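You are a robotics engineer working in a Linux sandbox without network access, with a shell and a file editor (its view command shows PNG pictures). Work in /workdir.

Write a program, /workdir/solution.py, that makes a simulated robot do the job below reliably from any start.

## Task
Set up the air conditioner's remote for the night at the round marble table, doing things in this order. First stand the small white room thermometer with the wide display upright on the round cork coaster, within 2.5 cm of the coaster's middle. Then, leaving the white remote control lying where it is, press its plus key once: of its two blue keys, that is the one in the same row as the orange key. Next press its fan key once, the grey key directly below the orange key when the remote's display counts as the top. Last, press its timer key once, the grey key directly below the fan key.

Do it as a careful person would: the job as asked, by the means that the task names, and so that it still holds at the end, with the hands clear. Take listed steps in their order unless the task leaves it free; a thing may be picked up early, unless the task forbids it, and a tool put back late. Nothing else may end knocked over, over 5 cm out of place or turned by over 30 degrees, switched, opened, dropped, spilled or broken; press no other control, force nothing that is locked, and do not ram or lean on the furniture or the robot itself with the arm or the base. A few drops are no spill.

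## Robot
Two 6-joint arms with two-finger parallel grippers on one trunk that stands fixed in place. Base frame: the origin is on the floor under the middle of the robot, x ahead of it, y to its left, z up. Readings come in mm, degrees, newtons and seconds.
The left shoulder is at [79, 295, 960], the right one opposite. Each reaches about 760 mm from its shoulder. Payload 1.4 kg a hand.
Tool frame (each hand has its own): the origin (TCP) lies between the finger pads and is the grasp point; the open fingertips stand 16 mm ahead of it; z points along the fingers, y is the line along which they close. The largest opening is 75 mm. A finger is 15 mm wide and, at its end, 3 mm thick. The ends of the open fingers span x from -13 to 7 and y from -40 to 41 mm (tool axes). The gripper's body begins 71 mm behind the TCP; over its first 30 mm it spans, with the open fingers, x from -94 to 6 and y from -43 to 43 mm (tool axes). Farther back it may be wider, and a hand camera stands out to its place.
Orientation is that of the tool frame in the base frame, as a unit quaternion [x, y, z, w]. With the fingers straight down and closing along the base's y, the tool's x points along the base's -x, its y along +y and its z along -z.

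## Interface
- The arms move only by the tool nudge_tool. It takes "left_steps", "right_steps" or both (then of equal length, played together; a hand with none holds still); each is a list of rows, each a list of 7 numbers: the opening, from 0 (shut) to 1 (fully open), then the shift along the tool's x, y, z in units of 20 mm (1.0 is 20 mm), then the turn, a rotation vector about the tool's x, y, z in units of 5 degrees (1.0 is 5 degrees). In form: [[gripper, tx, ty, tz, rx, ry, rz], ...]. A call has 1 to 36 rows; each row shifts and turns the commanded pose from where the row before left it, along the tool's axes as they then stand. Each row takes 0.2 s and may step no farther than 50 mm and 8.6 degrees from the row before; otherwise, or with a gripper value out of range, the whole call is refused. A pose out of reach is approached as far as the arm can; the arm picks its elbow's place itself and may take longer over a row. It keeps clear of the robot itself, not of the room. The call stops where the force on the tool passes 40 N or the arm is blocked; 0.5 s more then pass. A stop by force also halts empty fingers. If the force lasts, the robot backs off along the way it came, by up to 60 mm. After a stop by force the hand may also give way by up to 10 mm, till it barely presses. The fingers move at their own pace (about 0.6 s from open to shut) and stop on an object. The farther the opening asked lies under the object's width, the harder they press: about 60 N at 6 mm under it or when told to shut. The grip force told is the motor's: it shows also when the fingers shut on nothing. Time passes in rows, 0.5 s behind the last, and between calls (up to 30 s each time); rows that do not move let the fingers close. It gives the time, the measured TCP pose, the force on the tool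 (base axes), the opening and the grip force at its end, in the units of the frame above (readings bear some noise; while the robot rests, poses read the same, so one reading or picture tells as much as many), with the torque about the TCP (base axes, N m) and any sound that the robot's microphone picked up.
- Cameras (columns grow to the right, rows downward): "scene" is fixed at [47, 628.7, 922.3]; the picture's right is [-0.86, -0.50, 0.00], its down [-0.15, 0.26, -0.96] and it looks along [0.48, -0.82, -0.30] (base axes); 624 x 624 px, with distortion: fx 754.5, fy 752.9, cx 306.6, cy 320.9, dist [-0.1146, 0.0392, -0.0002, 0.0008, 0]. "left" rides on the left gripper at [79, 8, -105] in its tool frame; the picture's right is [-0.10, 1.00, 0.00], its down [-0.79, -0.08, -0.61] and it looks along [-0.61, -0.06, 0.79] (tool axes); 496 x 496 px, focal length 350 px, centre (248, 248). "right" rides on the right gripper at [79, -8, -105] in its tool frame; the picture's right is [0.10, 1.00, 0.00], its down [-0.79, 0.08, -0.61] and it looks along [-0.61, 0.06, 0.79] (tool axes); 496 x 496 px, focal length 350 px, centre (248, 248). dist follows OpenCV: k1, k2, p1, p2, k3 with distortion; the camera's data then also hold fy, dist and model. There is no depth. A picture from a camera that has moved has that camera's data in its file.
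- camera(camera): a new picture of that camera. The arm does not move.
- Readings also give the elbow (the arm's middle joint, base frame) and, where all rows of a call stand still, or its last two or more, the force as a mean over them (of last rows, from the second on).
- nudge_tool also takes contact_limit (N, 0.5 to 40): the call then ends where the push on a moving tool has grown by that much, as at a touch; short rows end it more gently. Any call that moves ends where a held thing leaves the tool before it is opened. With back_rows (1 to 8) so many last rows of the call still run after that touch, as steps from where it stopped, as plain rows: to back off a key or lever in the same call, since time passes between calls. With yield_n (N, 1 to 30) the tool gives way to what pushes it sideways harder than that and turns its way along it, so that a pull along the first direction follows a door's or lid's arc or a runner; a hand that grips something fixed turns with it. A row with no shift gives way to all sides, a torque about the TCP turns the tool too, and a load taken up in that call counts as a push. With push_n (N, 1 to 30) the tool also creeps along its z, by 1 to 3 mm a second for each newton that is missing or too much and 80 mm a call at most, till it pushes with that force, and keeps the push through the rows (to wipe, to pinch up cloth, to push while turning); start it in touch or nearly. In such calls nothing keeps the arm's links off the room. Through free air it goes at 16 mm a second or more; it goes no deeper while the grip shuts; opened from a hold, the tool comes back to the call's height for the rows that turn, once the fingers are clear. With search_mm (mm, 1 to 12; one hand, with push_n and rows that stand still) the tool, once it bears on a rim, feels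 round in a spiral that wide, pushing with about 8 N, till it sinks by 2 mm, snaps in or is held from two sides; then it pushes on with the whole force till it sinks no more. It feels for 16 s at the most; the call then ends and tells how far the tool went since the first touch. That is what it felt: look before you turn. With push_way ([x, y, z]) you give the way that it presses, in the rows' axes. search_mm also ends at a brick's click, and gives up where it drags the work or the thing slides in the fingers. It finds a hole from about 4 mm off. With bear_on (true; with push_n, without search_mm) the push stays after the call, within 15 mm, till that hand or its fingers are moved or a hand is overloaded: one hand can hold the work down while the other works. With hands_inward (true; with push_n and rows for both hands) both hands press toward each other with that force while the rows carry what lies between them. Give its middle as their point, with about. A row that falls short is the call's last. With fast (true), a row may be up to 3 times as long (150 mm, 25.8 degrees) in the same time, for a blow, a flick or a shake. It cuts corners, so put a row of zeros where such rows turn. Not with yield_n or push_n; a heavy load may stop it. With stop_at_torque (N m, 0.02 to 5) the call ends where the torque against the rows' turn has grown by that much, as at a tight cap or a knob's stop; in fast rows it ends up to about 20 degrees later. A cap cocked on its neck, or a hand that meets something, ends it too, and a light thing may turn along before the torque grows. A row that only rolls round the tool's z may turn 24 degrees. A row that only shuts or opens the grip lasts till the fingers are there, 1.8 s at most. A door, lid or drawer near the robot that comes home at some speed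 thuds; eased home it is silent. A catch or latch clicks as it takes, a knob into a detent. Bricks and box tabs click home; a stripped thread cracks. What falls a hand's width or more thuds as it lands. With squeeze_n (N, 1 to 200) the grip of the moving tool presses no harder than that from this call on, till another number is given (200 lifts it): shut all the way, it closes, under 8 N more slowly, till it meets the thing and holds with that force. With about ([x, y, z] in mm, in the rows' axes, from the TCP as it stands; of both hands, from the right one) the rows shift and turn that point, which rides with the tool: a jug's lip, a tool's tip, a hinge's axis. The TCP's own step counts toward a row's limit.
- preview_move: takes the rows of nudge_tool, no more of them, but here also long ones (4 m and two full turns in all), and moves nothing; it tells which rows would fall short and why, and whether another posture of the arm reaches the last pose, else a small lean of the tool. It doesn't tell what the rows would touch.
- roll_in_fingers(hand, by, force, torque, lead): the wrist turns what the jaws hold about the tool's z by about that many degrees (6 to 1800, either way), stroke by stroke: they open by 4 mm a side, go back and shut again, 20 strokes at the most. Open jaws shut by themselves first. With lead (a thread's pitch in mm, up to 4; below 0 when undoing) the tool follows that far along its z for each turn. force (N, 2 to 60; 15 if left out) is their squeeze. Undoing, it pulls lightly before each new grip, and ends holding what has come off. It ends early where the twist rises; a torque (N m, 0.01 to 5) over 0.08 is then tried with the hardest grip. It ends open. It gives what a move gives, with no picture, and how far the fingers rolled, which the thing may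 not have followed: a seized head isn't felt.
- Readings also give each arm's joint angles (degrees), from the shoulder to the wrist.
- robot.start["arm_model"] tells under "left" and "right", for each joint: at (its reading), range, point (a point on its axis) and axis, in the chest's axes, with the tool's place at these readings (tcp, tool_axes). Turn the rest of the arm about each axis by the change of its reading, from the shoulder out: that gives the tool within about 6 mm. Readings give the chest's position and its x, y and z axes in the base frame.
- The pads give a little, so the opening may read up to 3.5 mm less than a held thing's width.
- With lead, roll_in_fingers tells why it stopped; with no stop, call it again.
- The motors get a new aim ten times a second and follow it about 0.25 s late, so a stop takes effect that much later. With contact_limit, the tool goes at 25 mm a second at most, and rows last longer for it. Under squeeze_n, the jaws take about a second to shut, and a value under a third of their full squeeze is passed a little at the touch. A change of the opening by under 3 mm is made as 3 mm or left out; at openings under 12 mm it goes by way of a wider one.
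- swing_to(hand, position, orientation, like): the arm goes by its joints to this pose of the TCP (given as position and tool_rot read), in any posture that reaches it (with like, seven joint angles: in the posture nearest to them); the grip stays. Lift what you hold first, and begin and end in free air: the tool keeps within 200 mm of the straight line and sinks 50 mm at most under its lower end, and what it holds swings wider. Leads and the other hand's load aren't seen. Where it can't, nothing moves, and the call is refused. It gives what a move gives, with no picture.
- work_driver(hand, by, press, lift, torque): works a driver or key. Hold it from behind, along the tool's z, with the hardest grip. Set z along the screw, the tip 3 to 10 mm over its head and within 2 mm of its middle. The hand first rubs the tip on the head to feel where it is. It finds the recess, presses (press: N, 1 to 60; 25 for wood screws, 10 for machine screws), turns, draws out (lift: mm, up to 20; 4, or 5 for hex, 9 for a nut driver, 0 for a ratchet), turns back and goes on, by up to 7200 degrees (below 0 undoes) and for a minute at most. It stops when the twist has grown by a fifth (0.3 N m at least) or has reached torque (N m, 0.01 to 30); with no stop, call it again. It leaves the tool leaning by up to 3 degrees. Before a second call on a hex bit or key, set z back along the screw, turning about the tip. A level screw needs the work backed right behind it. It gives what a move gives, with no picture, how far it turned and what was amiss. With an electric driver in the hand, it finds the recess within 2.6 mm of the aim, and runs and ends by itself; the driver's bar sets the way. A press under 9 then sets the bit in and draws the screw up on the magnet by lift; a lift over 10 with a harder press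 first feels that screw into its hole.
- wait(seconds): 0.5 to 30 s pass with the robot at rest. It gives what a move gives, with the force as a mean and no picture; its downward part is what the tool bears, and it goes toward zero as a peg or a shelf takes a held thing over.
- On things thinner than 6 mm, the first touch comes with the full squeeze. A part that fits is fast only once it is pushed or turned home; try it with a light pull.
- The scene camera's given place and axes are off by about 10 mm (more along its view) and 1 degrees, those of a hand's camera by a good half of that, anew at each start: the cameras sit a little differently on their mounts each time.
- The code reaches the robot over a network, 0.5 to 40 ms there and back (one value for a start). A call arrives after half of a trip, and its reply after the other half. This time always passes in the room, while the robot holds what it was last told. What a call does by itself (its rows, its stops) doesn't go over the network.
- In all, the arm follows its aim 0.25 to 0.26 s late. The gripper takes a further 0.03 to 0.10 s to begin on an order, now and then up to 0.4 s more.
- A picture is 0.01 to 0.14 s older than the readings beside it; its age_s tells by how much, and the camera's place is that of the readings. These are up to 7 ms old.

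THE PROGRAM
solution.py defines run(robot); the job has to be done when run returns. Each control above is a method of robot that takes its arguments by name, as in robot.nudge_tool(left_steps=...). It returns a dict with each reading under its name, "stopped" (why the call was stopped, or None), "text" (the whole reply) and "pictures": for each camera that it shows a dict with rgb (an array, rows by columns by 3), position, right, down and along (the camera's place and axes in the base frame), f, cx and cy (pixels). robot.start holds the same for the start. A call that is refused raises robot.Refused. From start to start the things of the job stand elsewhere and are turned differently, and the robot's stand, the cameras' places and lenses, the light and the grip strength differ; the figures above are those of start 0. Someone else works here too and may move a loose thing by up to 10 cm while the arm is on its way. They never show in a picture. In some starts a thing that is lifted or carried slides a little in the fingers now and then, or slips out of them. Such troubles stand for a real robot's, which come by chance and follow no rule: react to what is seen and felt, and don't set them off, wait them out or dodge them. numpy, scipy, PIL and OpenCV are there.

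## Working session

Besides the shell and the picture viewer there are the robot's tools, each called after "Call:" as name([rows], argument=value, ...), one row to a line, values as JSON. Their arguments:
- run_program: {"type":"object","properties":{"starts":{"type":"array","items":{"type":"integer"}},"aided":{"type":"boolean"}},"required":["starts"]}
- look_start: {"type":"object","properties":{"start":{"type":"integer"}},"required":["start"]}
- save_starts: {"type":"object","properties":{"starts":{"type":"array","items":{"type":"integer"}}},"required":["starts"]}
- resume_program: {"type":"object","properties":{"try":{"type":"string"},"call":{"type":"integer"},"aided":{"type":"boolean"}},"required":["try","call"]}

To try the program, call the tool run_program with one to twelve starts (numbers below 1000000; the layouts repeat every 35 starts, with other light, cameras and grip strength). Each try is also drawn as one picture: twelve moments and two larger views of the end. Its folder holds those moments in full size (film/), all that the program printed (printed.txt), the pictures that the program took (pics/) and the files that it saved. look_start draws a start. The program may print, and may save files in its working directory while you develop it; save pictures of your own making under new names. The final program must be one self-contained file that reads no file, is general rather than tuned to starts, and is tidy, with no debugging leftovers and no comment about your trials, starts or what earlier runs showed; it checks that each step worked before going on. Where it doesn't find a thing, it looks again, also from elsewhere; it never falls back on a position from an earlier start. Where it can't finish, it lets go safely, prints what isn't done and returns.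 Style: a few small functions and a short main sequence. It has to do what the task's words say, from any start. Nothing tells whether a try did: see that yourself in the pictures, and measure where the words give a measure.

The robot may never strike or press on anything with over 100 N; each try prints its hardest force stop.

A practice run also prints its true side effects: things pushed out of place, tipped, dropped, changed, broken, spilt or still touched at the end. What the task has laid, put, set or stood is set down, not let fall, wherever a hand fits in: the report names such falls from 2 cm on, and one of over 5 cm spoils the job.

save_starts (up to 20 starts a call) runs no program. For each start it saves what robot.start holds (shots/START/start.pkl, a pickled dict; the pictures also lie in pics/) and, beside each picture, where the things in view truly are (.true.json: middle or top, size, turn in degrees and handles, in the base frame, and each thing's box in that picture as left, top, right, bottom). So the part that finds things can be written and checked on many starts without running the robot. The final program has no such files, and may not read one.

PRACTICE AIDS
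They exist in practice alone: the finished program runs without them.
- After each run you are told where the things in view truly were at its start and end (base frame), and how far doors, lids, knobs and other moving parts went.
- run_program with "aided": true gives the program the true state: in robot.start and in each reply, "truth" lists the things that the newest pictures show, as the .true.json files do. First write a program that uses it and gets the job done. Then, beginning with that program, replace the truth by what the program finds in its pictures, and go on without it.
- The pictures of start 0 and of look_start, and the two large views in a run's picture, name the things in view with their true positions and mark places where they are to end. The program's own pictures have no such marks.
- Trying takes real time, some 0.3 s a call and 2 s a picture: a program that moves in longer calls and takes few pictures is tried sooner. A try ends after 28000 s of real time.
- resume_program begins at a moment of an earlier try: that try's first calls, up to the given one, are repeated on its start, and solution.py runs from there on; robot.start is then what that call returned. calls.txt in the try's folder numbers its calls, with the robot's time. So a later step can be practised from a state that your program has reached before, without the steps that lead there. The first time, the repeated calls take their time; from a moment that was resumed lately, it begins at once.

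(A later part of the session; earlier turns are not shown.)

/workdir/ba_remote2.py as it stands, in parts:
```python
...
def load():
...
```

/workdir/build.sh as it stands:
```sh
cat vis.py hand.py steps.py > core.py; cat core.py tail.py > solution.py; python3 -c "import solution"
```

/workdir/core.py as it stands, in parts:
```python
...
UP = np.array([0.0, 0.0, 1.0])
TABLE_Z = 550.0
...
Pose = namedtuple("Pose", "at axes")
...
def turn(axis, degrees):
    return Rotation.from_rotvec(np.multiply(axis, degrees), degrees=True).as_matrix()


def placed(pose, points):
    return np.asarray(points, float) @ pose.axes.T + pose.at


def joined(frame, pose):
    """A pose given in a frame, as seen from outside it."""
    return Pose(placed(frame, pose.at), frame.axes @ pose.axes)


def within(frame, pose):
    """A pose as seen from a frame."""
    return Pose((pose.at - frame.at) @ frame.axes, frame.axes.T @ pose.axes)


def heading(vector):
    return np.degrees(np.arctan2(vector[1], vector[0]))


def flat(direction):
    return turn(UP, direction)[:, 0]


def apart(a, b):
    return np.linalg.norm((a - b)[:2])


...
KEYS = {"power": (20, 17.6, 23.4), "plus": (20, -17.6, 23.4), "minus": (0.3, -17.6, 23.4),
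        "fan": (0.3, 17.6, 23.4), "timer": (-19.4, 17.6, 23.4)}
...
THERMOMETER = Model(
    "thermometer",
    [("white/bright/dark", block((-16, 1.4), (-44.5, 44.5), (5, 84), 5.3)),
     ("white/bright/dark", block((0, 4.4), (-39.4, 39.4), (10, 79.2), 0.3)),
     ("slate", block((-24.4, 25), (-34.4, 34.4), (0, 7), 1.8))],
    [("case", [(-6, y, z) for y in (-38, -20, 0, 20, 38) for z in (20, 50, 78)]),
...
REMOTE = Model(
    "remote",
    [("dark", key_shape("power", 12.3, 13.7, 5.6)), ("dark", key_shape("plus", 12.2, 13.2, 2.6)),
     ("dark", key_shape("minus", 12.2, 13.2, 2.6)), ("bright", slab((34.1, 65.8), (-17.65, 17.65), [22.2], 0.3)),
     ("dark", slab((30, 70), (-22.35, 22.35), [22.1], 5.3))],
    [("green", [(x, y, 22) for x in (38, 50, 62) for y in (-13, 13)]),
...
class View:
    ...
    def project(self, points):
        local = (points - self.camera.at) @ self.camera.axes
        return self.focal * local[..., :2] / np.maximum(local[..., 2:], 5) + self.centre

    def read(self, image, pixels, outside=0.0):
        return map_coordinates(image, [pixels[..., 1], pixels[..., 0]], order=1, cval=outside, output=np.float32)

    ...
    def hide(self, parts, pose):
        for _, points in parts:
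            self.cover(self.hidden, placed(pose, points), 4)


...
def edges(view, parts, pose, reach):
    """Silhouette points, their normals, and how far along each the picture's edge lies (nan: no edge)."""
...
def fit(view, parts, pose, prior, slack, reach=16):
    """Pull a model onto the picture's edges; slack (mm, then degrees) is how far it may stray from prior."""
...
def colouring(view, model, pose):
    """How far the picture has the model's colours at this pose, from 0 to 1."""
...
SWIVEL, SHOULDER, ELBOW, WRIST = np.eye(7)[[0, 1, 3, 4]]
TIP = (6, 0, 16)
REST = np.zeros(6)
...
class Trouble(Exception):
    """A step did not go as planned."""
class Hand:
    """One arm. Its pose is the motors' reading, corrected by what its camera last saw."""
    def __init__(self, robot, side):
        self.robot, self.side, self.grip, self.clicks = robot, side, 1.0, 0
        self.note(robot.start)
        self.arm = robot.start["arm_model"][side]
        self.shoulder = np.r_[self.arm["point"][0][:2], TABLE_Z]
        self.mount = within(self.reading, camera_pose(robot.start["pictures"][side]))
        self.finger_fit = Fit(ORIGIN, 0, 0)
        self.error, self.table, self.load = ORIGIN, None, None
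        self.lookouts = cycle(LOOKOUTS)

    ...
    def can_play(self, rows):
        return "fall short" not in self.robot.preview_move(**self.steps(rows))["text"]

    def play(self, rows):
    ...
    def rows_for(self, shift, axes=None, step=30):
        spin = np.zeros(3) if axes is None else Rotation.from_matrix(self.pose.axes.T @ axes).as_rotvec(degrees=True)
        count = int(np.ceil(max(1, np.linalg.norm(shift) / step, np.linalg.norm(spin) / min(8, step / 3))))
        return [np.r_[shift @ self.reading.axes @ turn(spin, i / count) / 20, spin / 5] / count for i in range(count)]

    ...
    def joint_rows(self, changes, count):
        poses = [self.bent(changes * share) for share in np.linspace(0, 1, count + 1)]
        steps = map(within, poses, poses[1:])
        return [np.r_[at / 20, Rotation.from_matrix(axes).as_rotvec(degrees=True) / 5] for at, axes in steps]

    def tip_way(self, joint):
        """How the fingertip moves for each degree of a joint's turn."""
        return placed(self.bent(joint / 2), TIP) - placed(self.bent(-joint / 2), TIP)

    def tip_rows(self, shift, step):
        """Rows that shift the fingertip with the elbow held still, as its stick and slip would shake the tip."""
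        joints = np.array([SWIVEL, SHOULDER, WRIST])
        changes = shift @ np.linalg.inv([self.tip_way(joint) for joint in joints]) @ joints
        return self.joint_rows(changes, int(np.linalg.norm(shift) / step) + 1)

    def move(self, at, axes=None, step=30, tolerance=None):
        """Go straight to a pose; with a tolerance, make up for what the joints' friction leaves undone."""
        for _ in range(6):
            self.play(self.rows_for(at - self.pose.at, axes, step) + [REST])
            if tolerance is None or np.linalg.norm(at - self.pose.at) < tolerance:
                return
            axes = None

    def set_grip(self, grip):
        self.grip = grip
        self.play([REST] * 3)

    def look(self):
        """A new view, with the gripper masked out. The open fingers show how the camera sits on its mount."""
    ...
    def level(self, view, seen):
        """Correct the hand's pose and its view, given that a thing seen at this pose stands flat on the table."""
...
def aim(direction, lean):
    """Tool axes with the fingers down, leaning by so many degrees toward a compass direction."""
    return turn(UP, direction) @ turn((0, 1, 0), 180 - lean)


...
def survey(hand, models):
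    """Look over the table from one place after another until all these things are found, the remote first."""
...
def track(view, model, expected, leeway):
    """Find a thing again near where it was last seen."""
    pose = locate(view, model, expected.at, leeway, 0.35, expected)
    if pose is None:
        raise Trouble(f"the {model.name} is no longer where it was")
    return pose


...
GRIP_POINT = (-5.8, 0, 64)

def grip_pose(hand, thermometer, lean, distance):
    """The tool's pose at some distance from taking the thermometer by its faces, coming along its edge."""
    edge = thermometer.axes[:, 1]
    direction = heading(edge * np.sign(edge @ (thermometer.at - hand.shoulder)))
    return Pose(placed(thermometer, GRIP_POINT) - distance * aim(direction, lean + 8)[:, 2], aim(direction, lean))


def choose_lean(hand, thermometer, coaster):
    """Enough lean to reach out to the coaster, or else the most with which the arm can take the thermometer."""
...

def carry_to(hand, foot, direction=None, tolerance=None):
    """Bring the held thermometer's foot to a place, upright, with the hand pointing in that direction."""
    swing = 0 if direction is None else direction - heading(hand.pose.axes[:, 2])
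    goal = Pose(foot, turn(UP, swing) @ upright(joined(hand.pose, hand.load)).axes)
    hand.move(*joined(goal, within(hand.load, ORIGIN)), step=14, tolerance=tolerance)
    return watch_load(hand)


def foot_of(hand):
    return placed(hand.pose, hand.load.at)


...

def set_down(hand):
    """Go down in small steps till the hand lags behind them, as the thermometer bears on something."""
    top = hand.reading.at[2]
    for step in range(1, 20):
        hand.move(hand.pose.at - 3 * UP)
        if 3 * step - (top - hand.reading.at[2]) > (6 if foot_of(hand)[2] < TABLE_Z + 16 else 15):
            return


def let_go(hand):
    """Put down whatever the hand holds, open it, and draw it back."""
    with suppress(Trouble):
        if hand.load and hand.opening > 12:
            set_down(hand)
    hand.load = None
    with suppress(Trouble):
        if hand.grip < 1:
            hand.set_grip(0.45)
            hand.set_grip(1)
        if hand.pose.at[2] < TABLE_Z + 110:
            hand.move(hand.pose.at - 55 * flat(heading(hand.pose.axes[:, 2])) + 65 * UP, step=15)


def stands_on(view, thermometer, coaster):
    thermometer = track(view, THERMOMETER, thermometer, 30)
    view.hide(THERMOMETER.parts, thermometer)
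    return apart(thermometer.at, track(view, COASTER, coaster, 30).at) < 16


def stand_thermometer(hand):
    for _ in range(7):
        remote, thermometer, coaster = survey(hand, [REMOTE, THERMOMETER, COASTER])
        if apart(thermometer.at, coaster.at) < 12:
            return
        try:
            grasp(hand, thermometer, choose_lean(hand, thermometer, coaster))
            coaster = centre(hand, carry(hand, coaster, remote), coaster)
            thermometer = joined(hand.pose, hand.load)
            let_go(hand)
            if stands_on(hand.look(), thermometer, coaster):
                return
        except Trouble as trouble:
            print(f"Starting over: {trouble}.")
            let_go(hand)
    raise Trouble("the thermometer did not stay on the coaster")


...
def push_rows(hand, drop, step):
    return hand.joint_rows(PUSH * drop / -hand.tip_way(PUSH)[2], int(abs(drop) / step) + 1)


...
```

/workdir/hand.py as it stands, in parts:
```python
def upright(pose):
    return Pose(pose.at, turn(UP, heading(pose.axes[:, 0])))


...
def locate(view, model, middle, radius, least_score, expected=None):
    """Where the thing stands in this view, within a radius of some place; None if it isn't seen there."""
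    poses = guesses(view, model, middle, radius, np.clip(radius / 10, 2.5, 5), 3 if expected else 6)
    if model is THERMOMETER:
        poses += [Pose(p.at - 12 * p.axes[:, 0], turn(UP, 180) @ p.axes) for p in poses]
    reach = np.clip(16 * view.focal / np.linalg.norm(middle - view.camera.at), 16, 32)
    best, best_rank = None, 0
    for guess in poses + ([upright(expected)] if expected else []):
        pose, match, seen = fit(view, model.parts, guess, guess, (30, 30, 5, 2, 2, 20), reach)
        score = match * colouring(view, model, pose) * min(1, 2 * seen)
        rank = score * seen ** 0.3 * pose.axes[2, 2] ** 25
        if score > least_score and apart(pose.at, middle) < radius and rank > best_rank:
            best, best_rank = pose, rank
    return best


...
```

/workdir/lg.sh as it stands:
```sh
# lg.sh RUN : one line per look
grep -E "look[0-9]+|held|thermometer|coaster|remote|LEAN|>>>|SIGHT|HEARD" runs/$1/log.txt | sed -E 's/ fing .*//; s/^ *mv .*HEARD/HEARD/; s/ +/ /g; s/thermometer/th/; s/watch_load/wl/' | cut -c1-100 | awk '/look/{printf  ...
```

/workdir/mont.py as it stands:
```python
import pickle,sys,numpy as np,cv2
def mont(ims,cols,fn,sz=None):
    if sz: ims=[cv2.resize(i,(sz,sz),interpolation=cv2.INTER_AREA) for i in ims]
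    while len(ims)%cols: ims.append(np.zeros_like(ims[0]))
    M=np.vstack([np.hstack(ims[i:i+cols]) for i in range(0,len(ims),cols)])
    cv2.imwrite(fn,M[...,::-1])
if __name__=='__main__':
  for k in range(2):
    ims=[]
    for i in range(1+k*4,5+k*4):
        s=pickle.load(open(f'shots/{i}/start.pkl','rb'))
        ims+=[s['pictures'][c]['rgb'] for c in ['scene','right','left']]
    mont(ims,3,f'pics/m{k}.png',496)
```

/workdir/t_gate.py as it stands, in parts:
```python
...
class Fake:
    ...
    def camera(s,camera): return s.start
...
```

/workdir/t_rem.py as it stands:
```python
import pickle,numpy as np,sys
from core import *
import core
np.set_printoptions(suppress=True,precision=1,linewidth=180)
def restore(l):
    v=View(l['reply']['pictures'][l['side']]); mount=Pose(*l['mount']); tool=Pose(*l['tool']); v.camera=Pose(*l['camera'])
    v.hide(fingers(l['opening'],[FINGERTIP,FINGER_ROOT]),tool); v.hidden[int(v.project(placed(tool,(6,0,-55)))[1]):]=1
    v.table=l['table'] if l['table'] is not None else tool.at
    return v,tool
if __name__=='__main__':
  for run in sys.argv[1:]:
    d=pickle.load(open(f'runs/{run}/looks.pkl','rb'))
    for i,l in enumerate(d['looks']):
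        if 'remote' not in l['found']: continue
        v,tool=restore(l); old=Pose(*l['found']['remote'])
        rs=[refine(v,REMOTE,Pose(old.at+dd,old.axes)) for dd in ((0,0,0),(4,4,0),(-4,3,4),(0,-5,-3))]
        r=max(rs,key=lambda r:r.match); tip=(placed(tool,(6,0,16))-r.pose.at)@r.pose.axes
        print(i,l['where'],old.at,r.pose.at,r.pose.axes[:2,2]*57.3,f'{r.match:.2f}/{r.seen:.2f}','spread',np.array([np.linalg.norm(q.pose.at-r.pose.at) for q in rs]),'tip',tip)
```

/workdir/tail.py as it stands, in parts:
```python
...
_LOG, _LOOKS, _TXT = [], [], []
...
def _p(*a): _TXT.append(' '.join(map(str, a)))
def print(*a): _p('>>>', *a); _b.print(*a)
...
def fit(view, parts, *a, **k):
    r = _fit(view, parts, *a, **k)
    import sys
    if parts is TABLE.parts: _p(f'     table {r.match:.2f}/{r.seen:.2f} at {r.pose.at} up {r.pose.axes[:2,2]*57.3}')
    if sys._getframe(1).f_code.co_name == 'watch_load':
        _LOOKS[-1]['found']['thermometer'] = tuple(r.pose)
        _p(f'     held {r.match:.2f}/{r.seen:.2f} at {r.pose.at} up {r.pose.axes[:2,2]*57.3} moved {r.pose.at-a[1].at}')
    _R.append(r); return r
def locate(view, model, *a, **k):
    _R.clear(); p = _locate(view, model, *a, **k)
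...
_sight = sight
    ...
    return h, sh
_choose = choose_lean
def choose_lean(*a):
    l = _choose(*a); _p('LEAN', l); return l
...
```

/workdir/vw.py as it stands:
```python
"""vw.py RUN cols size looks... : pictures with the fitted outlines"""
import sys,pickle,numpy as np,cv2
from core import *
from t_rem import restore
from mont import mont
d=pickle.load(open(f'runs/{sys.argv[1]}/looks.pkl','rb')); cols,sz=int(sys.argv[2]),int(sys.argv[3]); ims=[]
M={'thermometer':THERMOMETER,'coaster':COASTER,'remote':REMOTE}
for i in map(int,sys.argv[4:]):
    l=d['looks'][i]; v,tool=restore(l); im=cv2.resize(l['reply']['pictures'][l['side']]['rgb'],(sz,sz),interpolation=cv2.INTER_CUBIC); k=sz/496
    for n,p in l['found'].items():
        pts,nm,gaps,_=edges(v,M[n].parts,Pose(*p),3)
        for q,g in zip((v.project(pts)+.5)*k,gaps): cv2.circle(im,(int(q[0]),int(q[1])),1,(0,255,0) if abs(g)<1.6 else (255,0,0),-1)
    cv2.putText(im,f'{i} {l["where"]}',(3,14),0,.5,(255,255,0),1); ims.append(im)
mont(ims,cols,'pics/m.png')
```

```bash
cd /workdir; python3 - <<'E'
s=open('steps.py').read()
a=s.index('def grip_pose'); b=s.index('def carry_to')
s=s[:a]+'''def grip_pose(hand, thermometer, lean, skew, distance):
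    """The tool's pose at some distance from taking the thermometer by its faces, coming along its edge."""
    edge, outward = thermometer.axes[:, 1], thermometer.at - hand.shoulder
    direction = heading(edge * np.sign(edge @ outward))
    direction += np.clip(heading(outward) - direction, -skew, skew)
    return Pose(placed(thermometer, GRIP_POINT) - distance * aim(direction, lean + 8)[:, 2], aim(direction, lean))


def choose_grip(hand, thermometer, coaster):
    """A lean that will reach out to the coaster, if the arm can take the thermometer so; askew as a last resort."""
    wanted = np.interp(apart(coaster.at, hand.shoulder), (550, 640), (30, 50))
    for lean, skew in ((wanted, 0), (30, 0), (20, 0), (45, 12), (10, 0), (45, 24)):
        far, near = (grip_pose(hand, thermometer, lean, skew, distance) for distance in (128, -10))
        if hand.can_play(hand.rows_for(far.at - hand.pose.at, far.axes) + [np.r_[within(far, near).at / 20, 0, 0, 0]]):
            return lean, skew
    raise Trouble("the thermometer is out of reach")


def grasp(hand, thermometer, lean, skew):
    """Close in on the thermometer, looking at every stop, and take it."""
    for distance, step, tolerance, leeway in ((128, 30, None, 40), (77, 15, None, 20), (32, 15, 3, 20), (4, 15, 2.5, 10)):
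        hand.move(*grip_pose(hand, thermometer, lean, skew, distance), step, tolerance)
        view = hand.look()
        thermometer = hand.level(view, track(view, THERMOMETER, thermometer, leeway))
    hand.set_grip(0.5)
    hand.set_grip(0)
    if not 14 < hand.opening < 26:
        raise Trouble("the fingers missed the thermometer")
    face = hand.pose.axes[:, 1] * np.sign(hand.pose.axes[:, 1] @ thermometer.axes[:, 0])
    hand.load = within(hand.pose, Pose(thermometer.at, turn(UP, heading(face))))


def watch_load(hand):
    """Look how the thermometer now sits in the fingers; gives the view, with the thermometer masked out."""
    view = hand.look()
    expected = joined(hand.pose, hand.load)
    pose, match, _ = fit(view, THERMOMETER.parts, expected, expected, (8, 8, 8, 5, 5, 5), 32)
    if hand.opening < 12 or match < 0.45:
        raise Trouble("the thermometer slipped")
    hand.load = within(hand.pose, pose)
    if within(pose, hand.pose).at[2] > 80:
        raise Trouble("the thermometer hangs too low in the fingers")
    view.hide(THERMOMETER.parts, pose)
    return view


'''+s[b:]
s=s.replace("grasp(hand, thermometer, choose_lean(hand, thermometer, coaster))","grasp(hand, thermometer, *choose_grip(hand, thermometer, coaster))")
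a=s.index('def set_down'); b=s.index('def stands_on')
s=s[:a]+'''def set_down(hand):
    """Go down in small steps till the hand lags behind them, as the thermometer bears on something."""
    top = hand.reading.at[2]
    hand.play([REST] * 3)
    for step in range(20):
        lag = 3 * step - (top - hand.reading.at[2])
        if hand.opening < 12 or lag > (6 if foot_of(hand)[2] < TABLE_Z + 16 else 15):
            return
        hand.move(hand.pose.at - 3 * UP)


def let_go(hand):
    """Put down whatever the hand holds, open it, and draw it back."""
    with suppress(Trouble):
        if hand.load:
            set_down(hand)
    hand.load = None
    with suppress(Trouble):
        if hand.grip < 1:
            hand.set_grip(0.45)
            hand.set_grip(1)
        if hand.pose.at[2] < TABLE_Z + 110:
            hand.move(hand.pose.at - 55 * flat(heading(hand.pose.axes[:, 2])) + 65 * UP, step=15)


'''+s[b:]
s=s.replace("    except Trouble as trouble:\n        print(f\"Not done","    except (Trouble, robot.Refused) as trouble:\n        print(f\"Not done")
open('steps.py','w').write(s)
t=open('tail.py').read()
t=t.replace("_choose = choose_lean\ndef choose_lean","_choose = choose_grip\ndef choose_grip")
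open('tail.py','w').write(t)
E
sh build.sh
cat > exp10.py <<'E'

# forced skew on the first attempt, forced drop on the second
_N = dict(grip=0, wl=0)
_cg = choose_grip
def choose_grip(*a):
    _N['grip'] += 1
    return (45, 24) if _N['grip'] == 1 else _cg(*a)
_wl = watch_load
def watch_load(hand):
    _N['wl'] += 1
    if _N['wl'] == 3:
        _p('>>> DROP'); hand.set_grip(0.4); hand.set_grip(0)
    return _wl(hand)
E
cat core.py tail.py exp10.py > solution.py
```

```text
(no output)
```

Call:
run_program(starts=[58,36], aided=true)

```text
start 58: the program ran to its end; ended at 141 s after 114 calls; force stops 0; side effects: none; picture: runs/023_start58/film.png
truly, at the start (base frame, mm): room thermometer middle [492.0, -13.0, 592.0], turned -90.0 degrees; coaster top [598.0, 103.0, 556.0], turned -61.0 degrees; white remote plus key middle [418.0, -129.0, 573.0], slid to -0.0 (shut 0.0, open 1.0); white remote fan key middle [396.0, -95.0, 573.0], slid to -0.0 (shut 0.0, open 1.0); white remote timer key middle [377.0, -96.0, 573.0], slid to -0.0 (shut 0.0, open 1.0); white remote light key middle [379.0, -131.0, 573.0], slid to -0.0 (shut 0.0, open 1.0); white remote minus key middle [398.0, -130.0, 573.0], slid to -0.0 (shut 0.0, open 1.0); white remote turbo key middle [378.0, -114.0, 573.0], slid to -0.0 (shut 0.0, open 1.0); white remote power key middle [416.0, -94.0, 573.0], slid to -0.0 (shut 0.0, open 1.0); white remote swing key middle [397.0, -113.0, 573.0], slid to -0.0 (shut 0.0, open 1.0); white remote mode key middle [417.0, -111.0, 573.0], slid to -0.0 (shut 0.0, open 1.0); white remote control middle [397.0, -113.0, 561.0], turned -86.0 degrees; coaster middle [598.0, 103.0, 553.0], turned -61.0 degrees; white remote battery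 lid middle [348.0, -116.0, 552.0], slid to 0.0 (shut 0.0, open 54.0); round marble table middle [444.0, -82.0, 275.0], turned -90.0 degrees; remote stand middle [624.0, -162.0, 600.0], turned -90.0 degrees
truly, at the end (base frame, mm): room thermometer middle [601.0, 105.0, 598.0], turned -19.0 degrees; coaster top [598.0, 103.0, 556.0], turned -61.0 degrees; white remote plus key middle [418.0, -129.0, 573.0], slid to -0.0 (shut 0.0, open 1.0); white remote fan key middle [396.0, -95.0, 573.0], slid to -0.0 (shut 0.0, open 1.0); white remote timer key middle [377.0, -96.0, 573.0], slid to -0.0 (shut 0.0, open 1.0); white remote light key middle [379.0, -131.0, 573.0], slid to -0.0 (shut 0.0, open 1.0); white remote minus key middle [398.0, -130.0, 573.0], slid to -0.0 (shut 0.0, open 1.0); white remote turbo key middle [378.0, -114.0, 573.0], slid to -0.0 (shut 0.0, open 1.0); white remote swing key middle [397.0, -113.0, 573.0], slid to -0.0 (shut 0.0, open 1.0); white remote mode key middle [417.0, -111.0, 573.0], slid to -0.0 (shut 0.0, open 1.0); white remote control middle [398.0, -113.0, 561.0], turned -86.0 degrees; white remote power key middle [416.0, -94.0, 573.0], slid to -0.0 (shut 0.0, open 1.0); white remote battery lid middle [348.0, -116.0, 552.0], slid to 0.0 (shut 0.0, open 54.0); remote stand middle [624.0, -162.0, 600.0], turned -90.0 degrees; coaster middle [598.0, 103.0, 553.0], turned -61.0 degrees; round marble table middle [444.0, -82.0, 275.0], turned -90.0 degrees
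truly, parts that move: white remote plus key slides from 0 (shut) to 1 (open) mm: -0 at the start, -0 to -0 on the way, -0 at the end; white remote fan key slides from 0 (shut) to 1 (open) mm: -0 at the start, -0 to -0 on the way, -0 at the end; white remote timer key slides from 0 (shut) to 1 (open) mm: -0 at the start, -0 to -0 on the way, -0 at the end; white remote light key slides from 0 (shut) to 1 (open) mm: -0 at the start, -0 to -0 on the way, -0 at the end; white remote minus key slides from 0 (shut) to 1 (open) mm: -0 at the start, -0 to -0 on the way, -0 at the end; white remote turbo key slides from 0 (shut) to 1 (open) mm: -0 at the start, -0 to -0 on the way, -0 at the end; white remote power key slides from 0 (shut) to 1 (open) mm: -0 at the start, -0 to -0 on the way, -0 at the end; white remote swing key slides from 0 (shut) to 1 (open) mm: -0 at the start, -0 to -0 on the way, -0 at the end
Starting over: the thermometer is no longer where it was.
Starting over: the thermometer is no longer where it was.
heard 1 1 1 looks 38

start 36: the program ran to its end; ended at 130 s after 107 calls; force stops 0; side effects: none; picture: runs/023_start36/film.png
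truly, at the start (base frame, mm): room thermometer middle [406.0, -2.0, 592.0], turned -90.0 degrees; coaster top [601.0, 38.0, 556.0], turned -131.0 degrees; white remote plus key middle [418.0, -129.0, 573.0], slid to -0.0 (shut 0.0, open 1.0); white remote fan key middle [396.0, -95.0, 573.0], slid to -0.0 (shut 0.0, open 1.0); white remote timer key middle [377.0, -96.0, 573.0], slid to -0.0 (shut 0.0, open 1.0); white remote minus key middle [398.0, -130.0, 573.0], slid to -0.0 (shut 0.0, open 1.0); white remote light key middle [379.0, -131.0, 573.0], slid to -0.0 (shut 0.0, open 1.0); white remote power key middle [416.0, -94.0, 573.0], slid to -0.0 (shut 0.0, open 1.0); white remote mode key middle [417.0, -111.0, 573.0], slid to -0.0 (shut 0.0, open 1.0); white remote swing key middle [397.0, -113.0, 573.0], slid to -0.0 (shut 0.0, open 1.0); white remote turbo key middle [378.0, -114.0, 573.0], slid to -0.0 (shut 0.0, open 1.0); white remote control middle [397.0, -113.0, 561.0], turned -86.0 degrees; coaster middle [601.0, 38.0, 553.0], turned -131.0 degrees; remote stand middle [624.0, -162.0, 600.0], turned -90.0 degrees; round marble table middle [444.0, -82.0, 275.0], turned -90.0 degrees
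truly, at the end (base frame, mm): room thermometer middle [606.0, 38.0, 598.0], turned -24.0 degrees; coaster top [601.0, 38.0, 556.0], turned -131.0 degrees; white remote plus key middle [418.0, -129.0, 573.0], slid to -0.0 (shut 0.0, open 1.0); white remote fan key middle [396.0, -95.0, 573.0], slid to -0.0 (shut 0.0, open 1.0); white remote timer key middle [377.0, -96.0, 573.0], slid to -0.0 (shut 0.0, open 1.0); white remote light key middle [379.0, -132.0, 573.0], slid to -0.0 (shut 0.0, open 1.0); white remote minus key middle [398.0, -130.0, 573.0], slid to -0.0 (shut 0.0, open 1.0); white remote turbo key middle [378.0, -114.0, 573.0], slid to -0.0 (shut 0.0, open 1.0); white remote swing key middle [397.0, -113.0, 573.0], slid to -0.0 (shut 0.0, open 1.0); white remote mode key middle [417.0, -111.0, 573.0], slid to -0.0 (shut 0.0, open 1.0); white remote control middle [397.0, -113.0, 561.0], turned -86.0 degrees; white remote power key middle [416.0, -94.0, 573.0], slid to -0.0 (shut 0.0, open 1.0); remote stand middle [624.0, -162.0, 600.0], turned -90.0 degrees; round marble table middle [444.0, -82.0, 275.0], turned -90.0 degrees; coaster middle [601.0, 38.0, 553.0], turned -131.0 degrees
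truly, parts that move: white remote plus key slides from 0 (shut) to 1 (open) mm: -0 at the start, -0 to -0 on the way, -0 at the end; white remote fan key slides from 0 (shut) to 1 (open) mm: -0 at the start, -0 to -0 on the way, -0 at the end; white remote timer key slides from 0 (shut) to 1 (open) mm: -0 at the start, -0 to -0 on the way, -0 at the end; white remote minus key slides from 0 (shut) to 1 (open) mm: -0 at the start, -0 to -0 on the way, -0 at the end; white remote light key slides from 0 (shut) to 1 (open) mm: -0 at the start, -0 to -0 on the way, -0 at the end; white remote power key slides from 0 (shut) to 1 (open) mm: -0 at the start, -0 to -0 on the way, -0 at the end; white remote mode key slides from 0 (shut) to 1 (open) mm: -0 at the start, -0 to -0 on the way, -0 at the end; white remote swing key slides from 0 (shut) to 1 (open) mm: -0 at the start, -0 to -0 on the way, -0 at the end
Starting over: the thermometer hangs too low in the fingers.
heard 1 1 1 looks 36
```

```bash
cd /workdir; sh lg.sh 023_start58 | sed -n '4,25p' | cut -c1-235 | sed -E 's/err \[[^]]*\] dz [-0-9.]+//'; echo;  sh lg.sh 023_start36 | sed -n '8,14p' | cut -c1-235| sed -E 's/err \[[^]]*\] dz [-0-9.]+//'; python3 vw.py 023_start58 5 320 3 4 5 6 7 8 9 10 11 12
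```

```text
 look2 left survey tcp [391.8 143.1 835.1]  | remote 0.88/0.71 at [ 392.3 -113.2 550.3] yaw 3.4 up [ 0.4 -0.6] | th 1.00/0.38 at [487.7 -15.1 551. ] yaw -0.9 up [ 1.7 -0.3] | coaster 1.00/0.78 at [597.8 97.5 547.3] ya
 look3 left grasp tcp [452.7 76.6 704.1]  | th 0.74/0.66 at [494.1 -20.7 551.7] yaw 0.7 up [0.9 1.5]
 look4 left grasp tcp [460.6 42.1 659.3]  | th NONE ['0.29/0.49', '0.28/0.49', '0.27/0.49'] |>>> Starting over: the th is no longer where it was.
 look5 left survey tcp [310.4 88.9 846.5]  | remote 0.93/0.76 at [ 388.2 -118.3 549.9] yaw 3.0 up [ 0. -0.6] | th 0.96/0.37 at [548.8 -74.8 548.1] yaw 0.6 up [ 1. -1.] | coaster NONE ['0.63/0.22', '0.15/1.00', '0.0
 look6 left survey tcp [399.2 5.5 841.1]  | remote 0.97/0.94 at [ 394.3 -119.7 550.4] yaw 3.9 up [-0.2 -0.7] | th 0.96/0.49 at [551.9 -72.3 552.2] yaw 1.4 up [ 0.8 -1.1] | coaster 0.98/1.00 at [597.9 93. 546.5] ya
 look7 left grasp tcp [523.6 28.2 691.7]  | th 0.77/0.70 at [556.1 -70.9 548.6] yaw 2.1 up [ 1.3 -0.7]
 look8 left grasp tcp [543.7 -14.3 663.6]  | th 0.74/0.76 at [556.9 -77.7 549.5] yaw 1.9 up [-0.7 0.7]
 look9 left grasp tcp [542.9 -52. 633.4]  | th 0.74/0.73 at [554.3 -79. 551. ] yaw 1.8 up [-0.1 0.5]
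 look10 left grasp tcp [547.2 -75.7 617.5]  | th NONE ['0.46/0.73', '0.46/0.74', '0.45/0.73'] |>>> Starting over: the th is no longer where it was.
 look11 left survey tcp [401.9 172.8 837.5]  | remote 0.93/0.86 at [ 394. -111.2 550.5] yaw 3.6 up [ 0.2 -0.7] | th NONE ['0.30/0.51', '0.30/0.51', '0.27/0.51'] | coaster 1.00/1.00 at [598.4 98.8 546.2] yaw 1.6 up 
 look12 left survey tcp [233.6 -33.4 846.7]  | remote NONE ['0.77/0.19', '0.33/0.58', '0.32/0.79'] | th NONE ['0.91/0.35', '0.90/0.35', '0.64/0.39'] | coaster NONE ['0.21/1.00', '0.20/1.00', '0.00/0.40']
 look13 left survey tcp [472.1 143.8 842.4]  | remote 1.00/0.66 at [ 400.8 -114.9 548.1] yaw 4.3 up [ 0.1 -0.4] | th 0.95/0.52 at [557.8 -67.7 548.5] yaw 1.7 up [ 1. -0.2] | coaster 0.99/1.00 at [601.1 96.4 541.8] 
 look14 left grasp tcp [529.6 31.5 691.4]  | th 0.70/0.71 at [557.5 -76.4 545.8] yaw 2.1 up [1.1 1.1]
 look15 left grasp tcp [541.3 -16.3 663.1]  | th 0.72/0.74 at [558. -78.3 550.1] yaw 1.8 up [-1.2 1. ]
 look16 left grasp tcp [543.6 -51.3 632.4]  | th 0.73/0.73 at [554.6 -78.7 550.7] yaw 1.8 up [-0.2 0.4]
 look17 left grasp tcp [541.7 -70.7 607.8]  | th 0.76/0.72 at [555.6 -78. 551.6] yaw 2.0 up [-0.2 0.1]
 look18 left wl tcp [542. -70.9 630.6]  | held 0.64/0.53 at [547.9 -77.2 572.8] up [ 1.5 -0.3] moved [-5.4 -1.2 0.3]
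 look19 left wl tcp [534.5 -4.1 628.4]  | held 0.73/0.53 at [543.2 -7.6 570.5] up [ 0.6 -0.2] moved [-0. -0.1 -0.2] |>>> DROP
 look20 left wl tcp [527.6 62.8 634.8]  | held 0.64/0.55 at [537.4 65.3 556.2] up [-1.8 -0.6] moved [ -0.9 3.1 -21. ]
 look21 left wl tcp [516.3 120.7 650.3]  | held 0.78/0.55 at [521.5 123.8 571. ] up [1.1 0.3] moved [ 0. -0.1 -0.2] | coaster 0.95/0.40 at [615.1 99.5 541.8] yaw -0.3 up [-0.5 0.5]
 look22 left wl tcp [586.3 102.1 671.8]  | held 0.88/0.55 at [596.2 105.1 592.6] up [-2.4 0.6] moved [ 0.9 -0.3 -0.3] | coaster 1.00/0.21 at [597.3 97.3 557.5] yaw -2.2 up [-0.4 -0.9]
 look23 left wl tcp [588.2 93.6 642.1]  | held 0.86/0.55 at [594.4 97.5 562.7] up [ 0.2 -0.2] moved [-0.5 0. 0.1] | coaster 1.00/0.37 at [597.1 94.5 550.1] yaw 1.1 up [-0.5 -1. ]

 look6 left grasp tcp [397.9 -6.4 615.5]  | th 0.75/0.68 at [405.6 -10.5 550.4] yaw -2.0 up [ 0.3 -0.1]
 look7 left wl tcp [396.8 -4.7 636.5]  | held 0.68/0.59 at [402.1 -6.3 571.7] up [ 1.7 -1.1] moved [-0.5 0.6 0.1]
 look8 left wl tcp [442.9 12.9 645.8]  | held 0.73/0.60 at [450.9 11.9 581.1] up [-0.1 -0.2] moved [-0.1 -0.1 -0.2] |>>> DROP
 look9 left wl tcp [490.5 40.5 642.8]  | held 0.62/0.53 at [500.5 40.1 550.3] up [0.1 0.2] moved [ 0.9 -0.2 -28. ] |>>> Starting over: the th hangs too low in the fingers.
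 look10 left survey tcp [316. 89.9 846.6]  | remote 0.95/0.68 at [ 390.2 -115. 549.7] yaw 2.9 up [ 0.2 -0.6] | th 0.90/0.49 at [498.2 36.1 551.8] yaw 50.0 up [1. 1.5] | coaster NONE ['0.19/1.00', '0.18/1.00', '0.00/
 look11 left survey tcp [401.2 9. 840.7]  | remote 0.97/0.92 at [ 392.9 -114.9 550.1] yaw 2.8 up [-0.2 -0.6] | th 0.80/0.62 at [501.6 35.1 550.3] yaw 50.5 up [0.3 2. ] | coaster 1.00/0.74 at [603. 28.1 543.3] yaw
 look12 left grasp tcp [423.7 93.1 695.2]  | th 0.89/0.75 at [506.4 38.9 546.1] yaw 51.5 up [-0.7 -0.3]
```

View /workdir/pics/m.png

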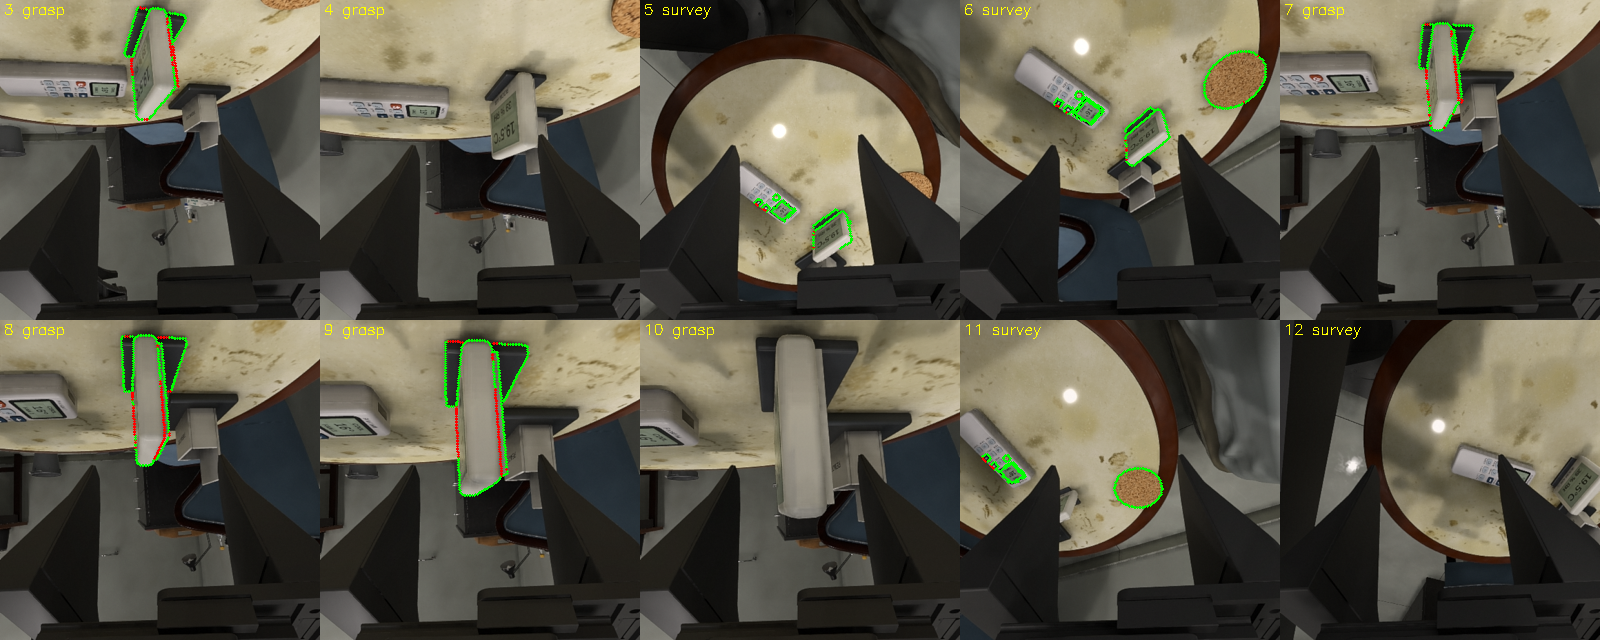

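```bash
cd /workdir; cat > t_dbg.py <<'E'
import pickle,sys,numpy as np,cv2
from core import *
from t_rem import restore
from mont import mont
L=pickle.load(open('runs/023_start58/looks.pkl','rb'))['looks']; l=L[10]; v,tool=restore(l); M=THERMOMETER; ims=[]
e=Pose(np.array([554.3,-79,550.]),turn(UP,1.8))
for reach in (32,16,8):
    q=fit(v,M.parts,e,e,(30,30,5,2,2,20),reach); print(reach,q.pose.at,heading(q.pose.axes[:,0]),q.pose.axes[:2,2]*57,f'{q.match:.2f}/{q.seen:.2f} col {colouring(v,M,q.pose):.2f}',[float(v.read(v.maps[m],v.project(placed(q.pose,p))).mean().round(2)) for m,p in M.probes])
    im=l['reply']['pictures'][l['side']]['rgb'].copy(); pts,nm,gaps,_=edges(v,M.parts,q.pose,3)
    for p,g in zip(v.project(pts)+.5,gaps): cv2.circle(im,(int(p[0]),int(p[1])),0,(0,255,0) if abs(g)<1.6 else (255,0,0),-1)
    ims.append(cv2.resize(im[:330,150:380],None,fx=1.6,fy=1.6))
ims.append(cv2.resize(np.dstack([(v.maps['case']*255).astype(np.uint8)]*3)[:330,150:380],None,fx=1.6,fy=1.6))
mont(ims,4,'pics/m.png')
E
python3 t_dbg.py
```

```text
32 [553.8 -78.8 551. ] 3.1441588381560943 [2.7 0.2] 0.45/0.73 col 0.73 [0.8899999856948853, 0.9700000286102295, 0.3400000035762787]
16 [553.8 -78.8 551. ] 3.145343807052203 [2.7 0.2] 0.45/0.73 col 0.73 [0.8899999856948853, 0.9700000286102295, 0.3400000035762787]
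8 [553.8 -79.3 551. ] 1.9828790129185239 [-0.1 -0.2] 0.72/0.74 col 0.72 [0.8999999761581421, 0.9599999785423279, 0.28999999165534973]
```

View /workdir/pics/m.png

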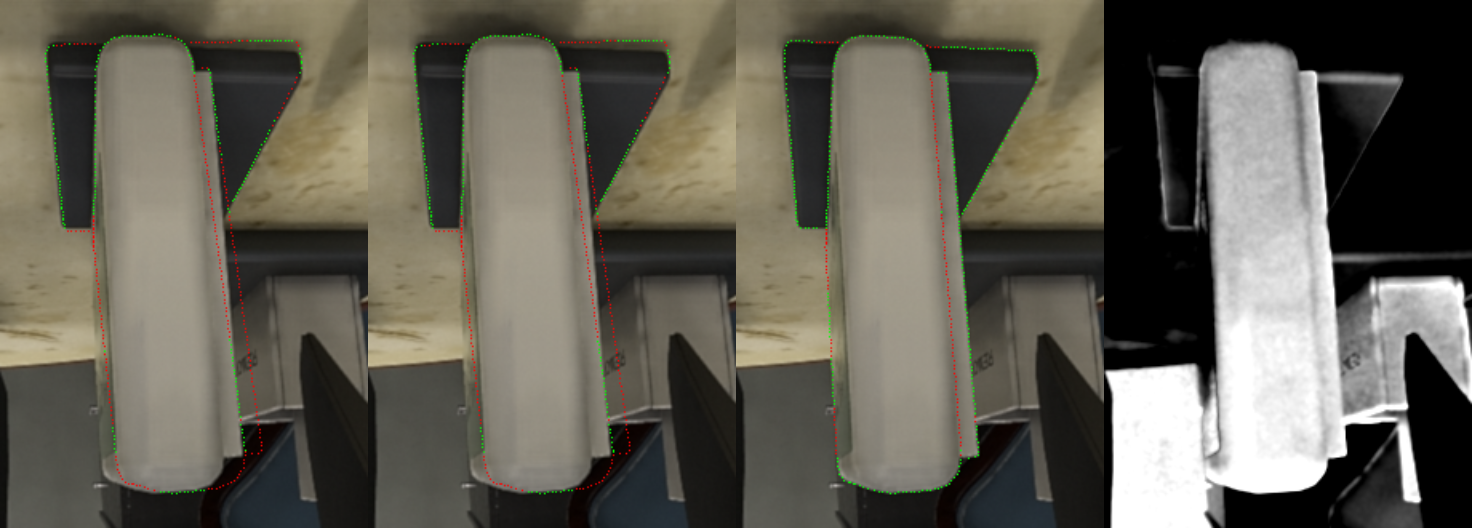

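```bash
cd /workdir; python3 - <<'E'
h=open('hand.py').read()
old=h[h.index("    reach = np.clip(16 * view.focal"):h.index("        pose, match, seen = fit(view, model.parts, guess")]
new='''    wide = np.clip(16 * view.focal / np.linalg.norm(middle - view.camera.at), 16, 32)
    seeds = [(pose, wide) for pose in poses] + ([(upright(expected), reach) for reach in (6, wide)] if expected else [])
    best, best_rank = None, 0
    for guess, reach in seeds:
'''
h=h.replace(old,new)
open('hand.py','w').write(h)
s=open('steps.py').read()
s=s.replace('''    pose, match, _ = fit(view, THERMOMETER.parts, expected, expected, (8, 8, 8, 5, 5, 5), 32)
''','''    fits = [fit(view, THERMOMETER.parts, expected, expected, (8, 8, 8, 5, 5, 5), reach) for reach in (6, 32)]
    pose, match, _ = max(fits, key=lambda result: result.match)
''')
open('steps.py','w').write(s)
t=open('tail.py').read()
t=t.replace("if sys._getframe(1).f_code.co_name == 'watch_load':","if sys._getframe(1).f_code.co_name == 'watch_load' and a[-1] == 32:\n        r0 = r; r = max(r, _R[-1], key=lambda q: q.match)").replace("    _R.append(r); return r","        r = r0\n    _R.append(r); return r")
open('tail.py','w').write(t)
E
sh build.sh; cat exp9.py; cat st.py
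```

```text
def _run(robot):
    rng = np.random.default_rng(int(abs(robot.start['right_position'][0] * 100)))
    hand = Hand(robot, "right")
    hand.look()
    remote, = survey(hand, [REMOTE])
    hand.set_grip(0)
    out = []
    kinds = [(22, 0, 0), (22, .5, 0), (22, .5, .4), (22, 0, .4), (30, .5, 0), (30, .5, .4), (30, 1, 0), (22, 1, 0)]
    for n in range(160):
        key = ('plus', 'fan', 'timer')[n % 3]
        lean, w, e = kinds[n % len(kinds)]
        speed, depth = rng.choice([2, 4]), rng.choice([9, 12])
        target = placed(remote, KEYS[key]); direction = heading(target - hand.shoulder)
        J = SHOULDER + w * WRIST + e * ELBOW
        axes = aim(direction, lean + 5 * (1 + w + e))
        try:
            hand.move(target + 45 * UP + 45 * flat(direction) - axes @ TIP, axes)
            hand.play(hand.joint_rows(3 * ELBOW, 3))
            c0 = hand.clicks
            for i, height in enumerate((28, 18, 10, 10, 10)):
                way = hand.tip_way(J); arc = way / way[2]
                off = placed(hand.pose, TIP) - placed(remote, KEYS[key])
                drop = max(0, off[2] - height)
                hand.play(hand.tip_rows(off[2] * arc - off, 6) + hand.joint_rows(-J * drop / way[2], int(drop / 5) + 1))
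                if i == 1: remote = locate(hand.look(), REMOTE, remote) or remote
                off = placed(hand.pose, TIP) - placed(remote, KEYS[key])
                miss = (off - arc * off[2]) @ turn(UP, direction); miss[2] = off[2]
                if i > 1 and np.linalg.norm(miss[:2]) < 2.5 and off[2] < 14: break
            c1 = hand.clicks; j0 = hand.joints; way = hand.tip_way(J)
            hand.play(hand.joint_rows(-J * (off[2] + depth) / way[2], int((off[2] + depth) / speed) + 1) + [REST] + hand.joint_rows(J * 40 / way[2], 4))
            out.append(f'{lean} w{w}e{e} {key} s{speed} d{depth} N {hand.clicks - c1} 0 {c1 - c0} el {j0[3]} back {np.linalg.norm(arc[:2]):.2f} stops {i + 1} miss {miss}')
        except (Trouble, robot.Refused) as t:
            out.append(f'{lean} w{w}e{e} trouble {t}'); hand.move(hand.pose.at + 30 * UP)
        _LOOKS.clear(); del _LOG[:-8]; _TXT.clear()
    open('res.txt', 'w').write('\n'.join(out) + '\n')
    _LOG.clear()
import sys,collections
D=collections.defaultdict(list)
for f in sys.argv[1:]:
    for l in open(f'runs/{f}/res.txt'):
        w=l.split()
        D[w[0],w[1]].append('T' if 'trouble' in l else w[6]+(f'+{w[7]}' if w[7]!='0' else '')+('!' if w[8]!='0' else ''))
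for k in sorted(D): print(k,' '.join(D[k]))
```

```bash
cd /workdir; cat > exp11.py <<'E'

import json
def _run(robot):
    global PUSH
    rng = np.random.default_rng(int(abs(robot.start['right_position'][0] * 100)))
    hand = Hand(robot, "right")
    hand.look()
    remote, = survey(hand, [REMOTE])
    hand.set_grip(0)
    out = []
    for n in range(240):
        key = ('plus', 'fan', 'timer')[n % 3]
        P = dict(lean=rng.uniform(24, 40), w=rng.uniform(0, .7), e=rng.uniform(0, .6), speed=rng.uniform(1.5, 3.5), depth=rng.uniform(10.5, 16), up=rng.uniform(4, 16), hold=int(rng.integers(0, 3)), key=key)
        PUSH = SHOULDER + P['w'] * WRIST + P['e'] * ELBOW
        target = placed(remote, KEYS[key]); direction = heading(target - hand.shoulder)
        axes = aim(direction, P['lean'])
        try:
            c0 = hand.clicks
            hand.move(target + 55 * UP + 55 * flat(direction) - axes @ TIP, axes)
            hand.play(hand.joint_rows(3 * ELBOW, 3))
            for i, goal in enumerate((28, 18, 10, 10, 10, 10, 10)):
                if i == 2 or n < 3: remote = track(hand.look(), REMOTE, remote, 40)
                height, shift = _sight(hand, remote, key)
                if height < 4: raise Trouble('low')
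                if height < 15 and np.linalg.norm(shift) < 2.5: break
                hand.play(hand.tip_rows(shift, 6) + push_rows(hand, max(0, height - goal), 5))
            else: raise Trouble('unsettled')
            c1 = hand.clicks; way = hand.tip_way(PUSH); sh = shift @ turn(UP, direction)
            P.update(el=hand.joints[3], true_lean=np.degrees(np.arccos(-hand.pose.axes[2, 2])), back=np.linalg.norm(way[:2] / way[2]), height=height, mx=sh[0], my=sh[1], stops=i, r=apart(target, hand.shoulder), rx=remote.at[0], ry=remote.at[1])
            hand.play(push_rows(hand, height + P['depth'], P['speed']) + [REST] * P['hold'] + push_rows(hand, -28 - P['depth'], P['up']))
            P.update(n=hand.clicks - c1, early=c1 - c0)
        except (Trouble, robot.Refused) as t:
            P['trouble'] = str(t)
            with suppress(Trouble): hand.move(hand.pose.at + 30 * UP)
        out.append({k: (v if isinstance(v, (str, int)) else float(v)) for k, v in P.items()})
        _LOOKS.clear(); del _LOG[:-8]; _TXT.clear()
    json.dump(out, open('res.json', 'w'))
    _LOG.clear()
E
cat core.py tail.py exp11.py > solution.py; python3 -c "import solution"
```

```text
(no output)
```

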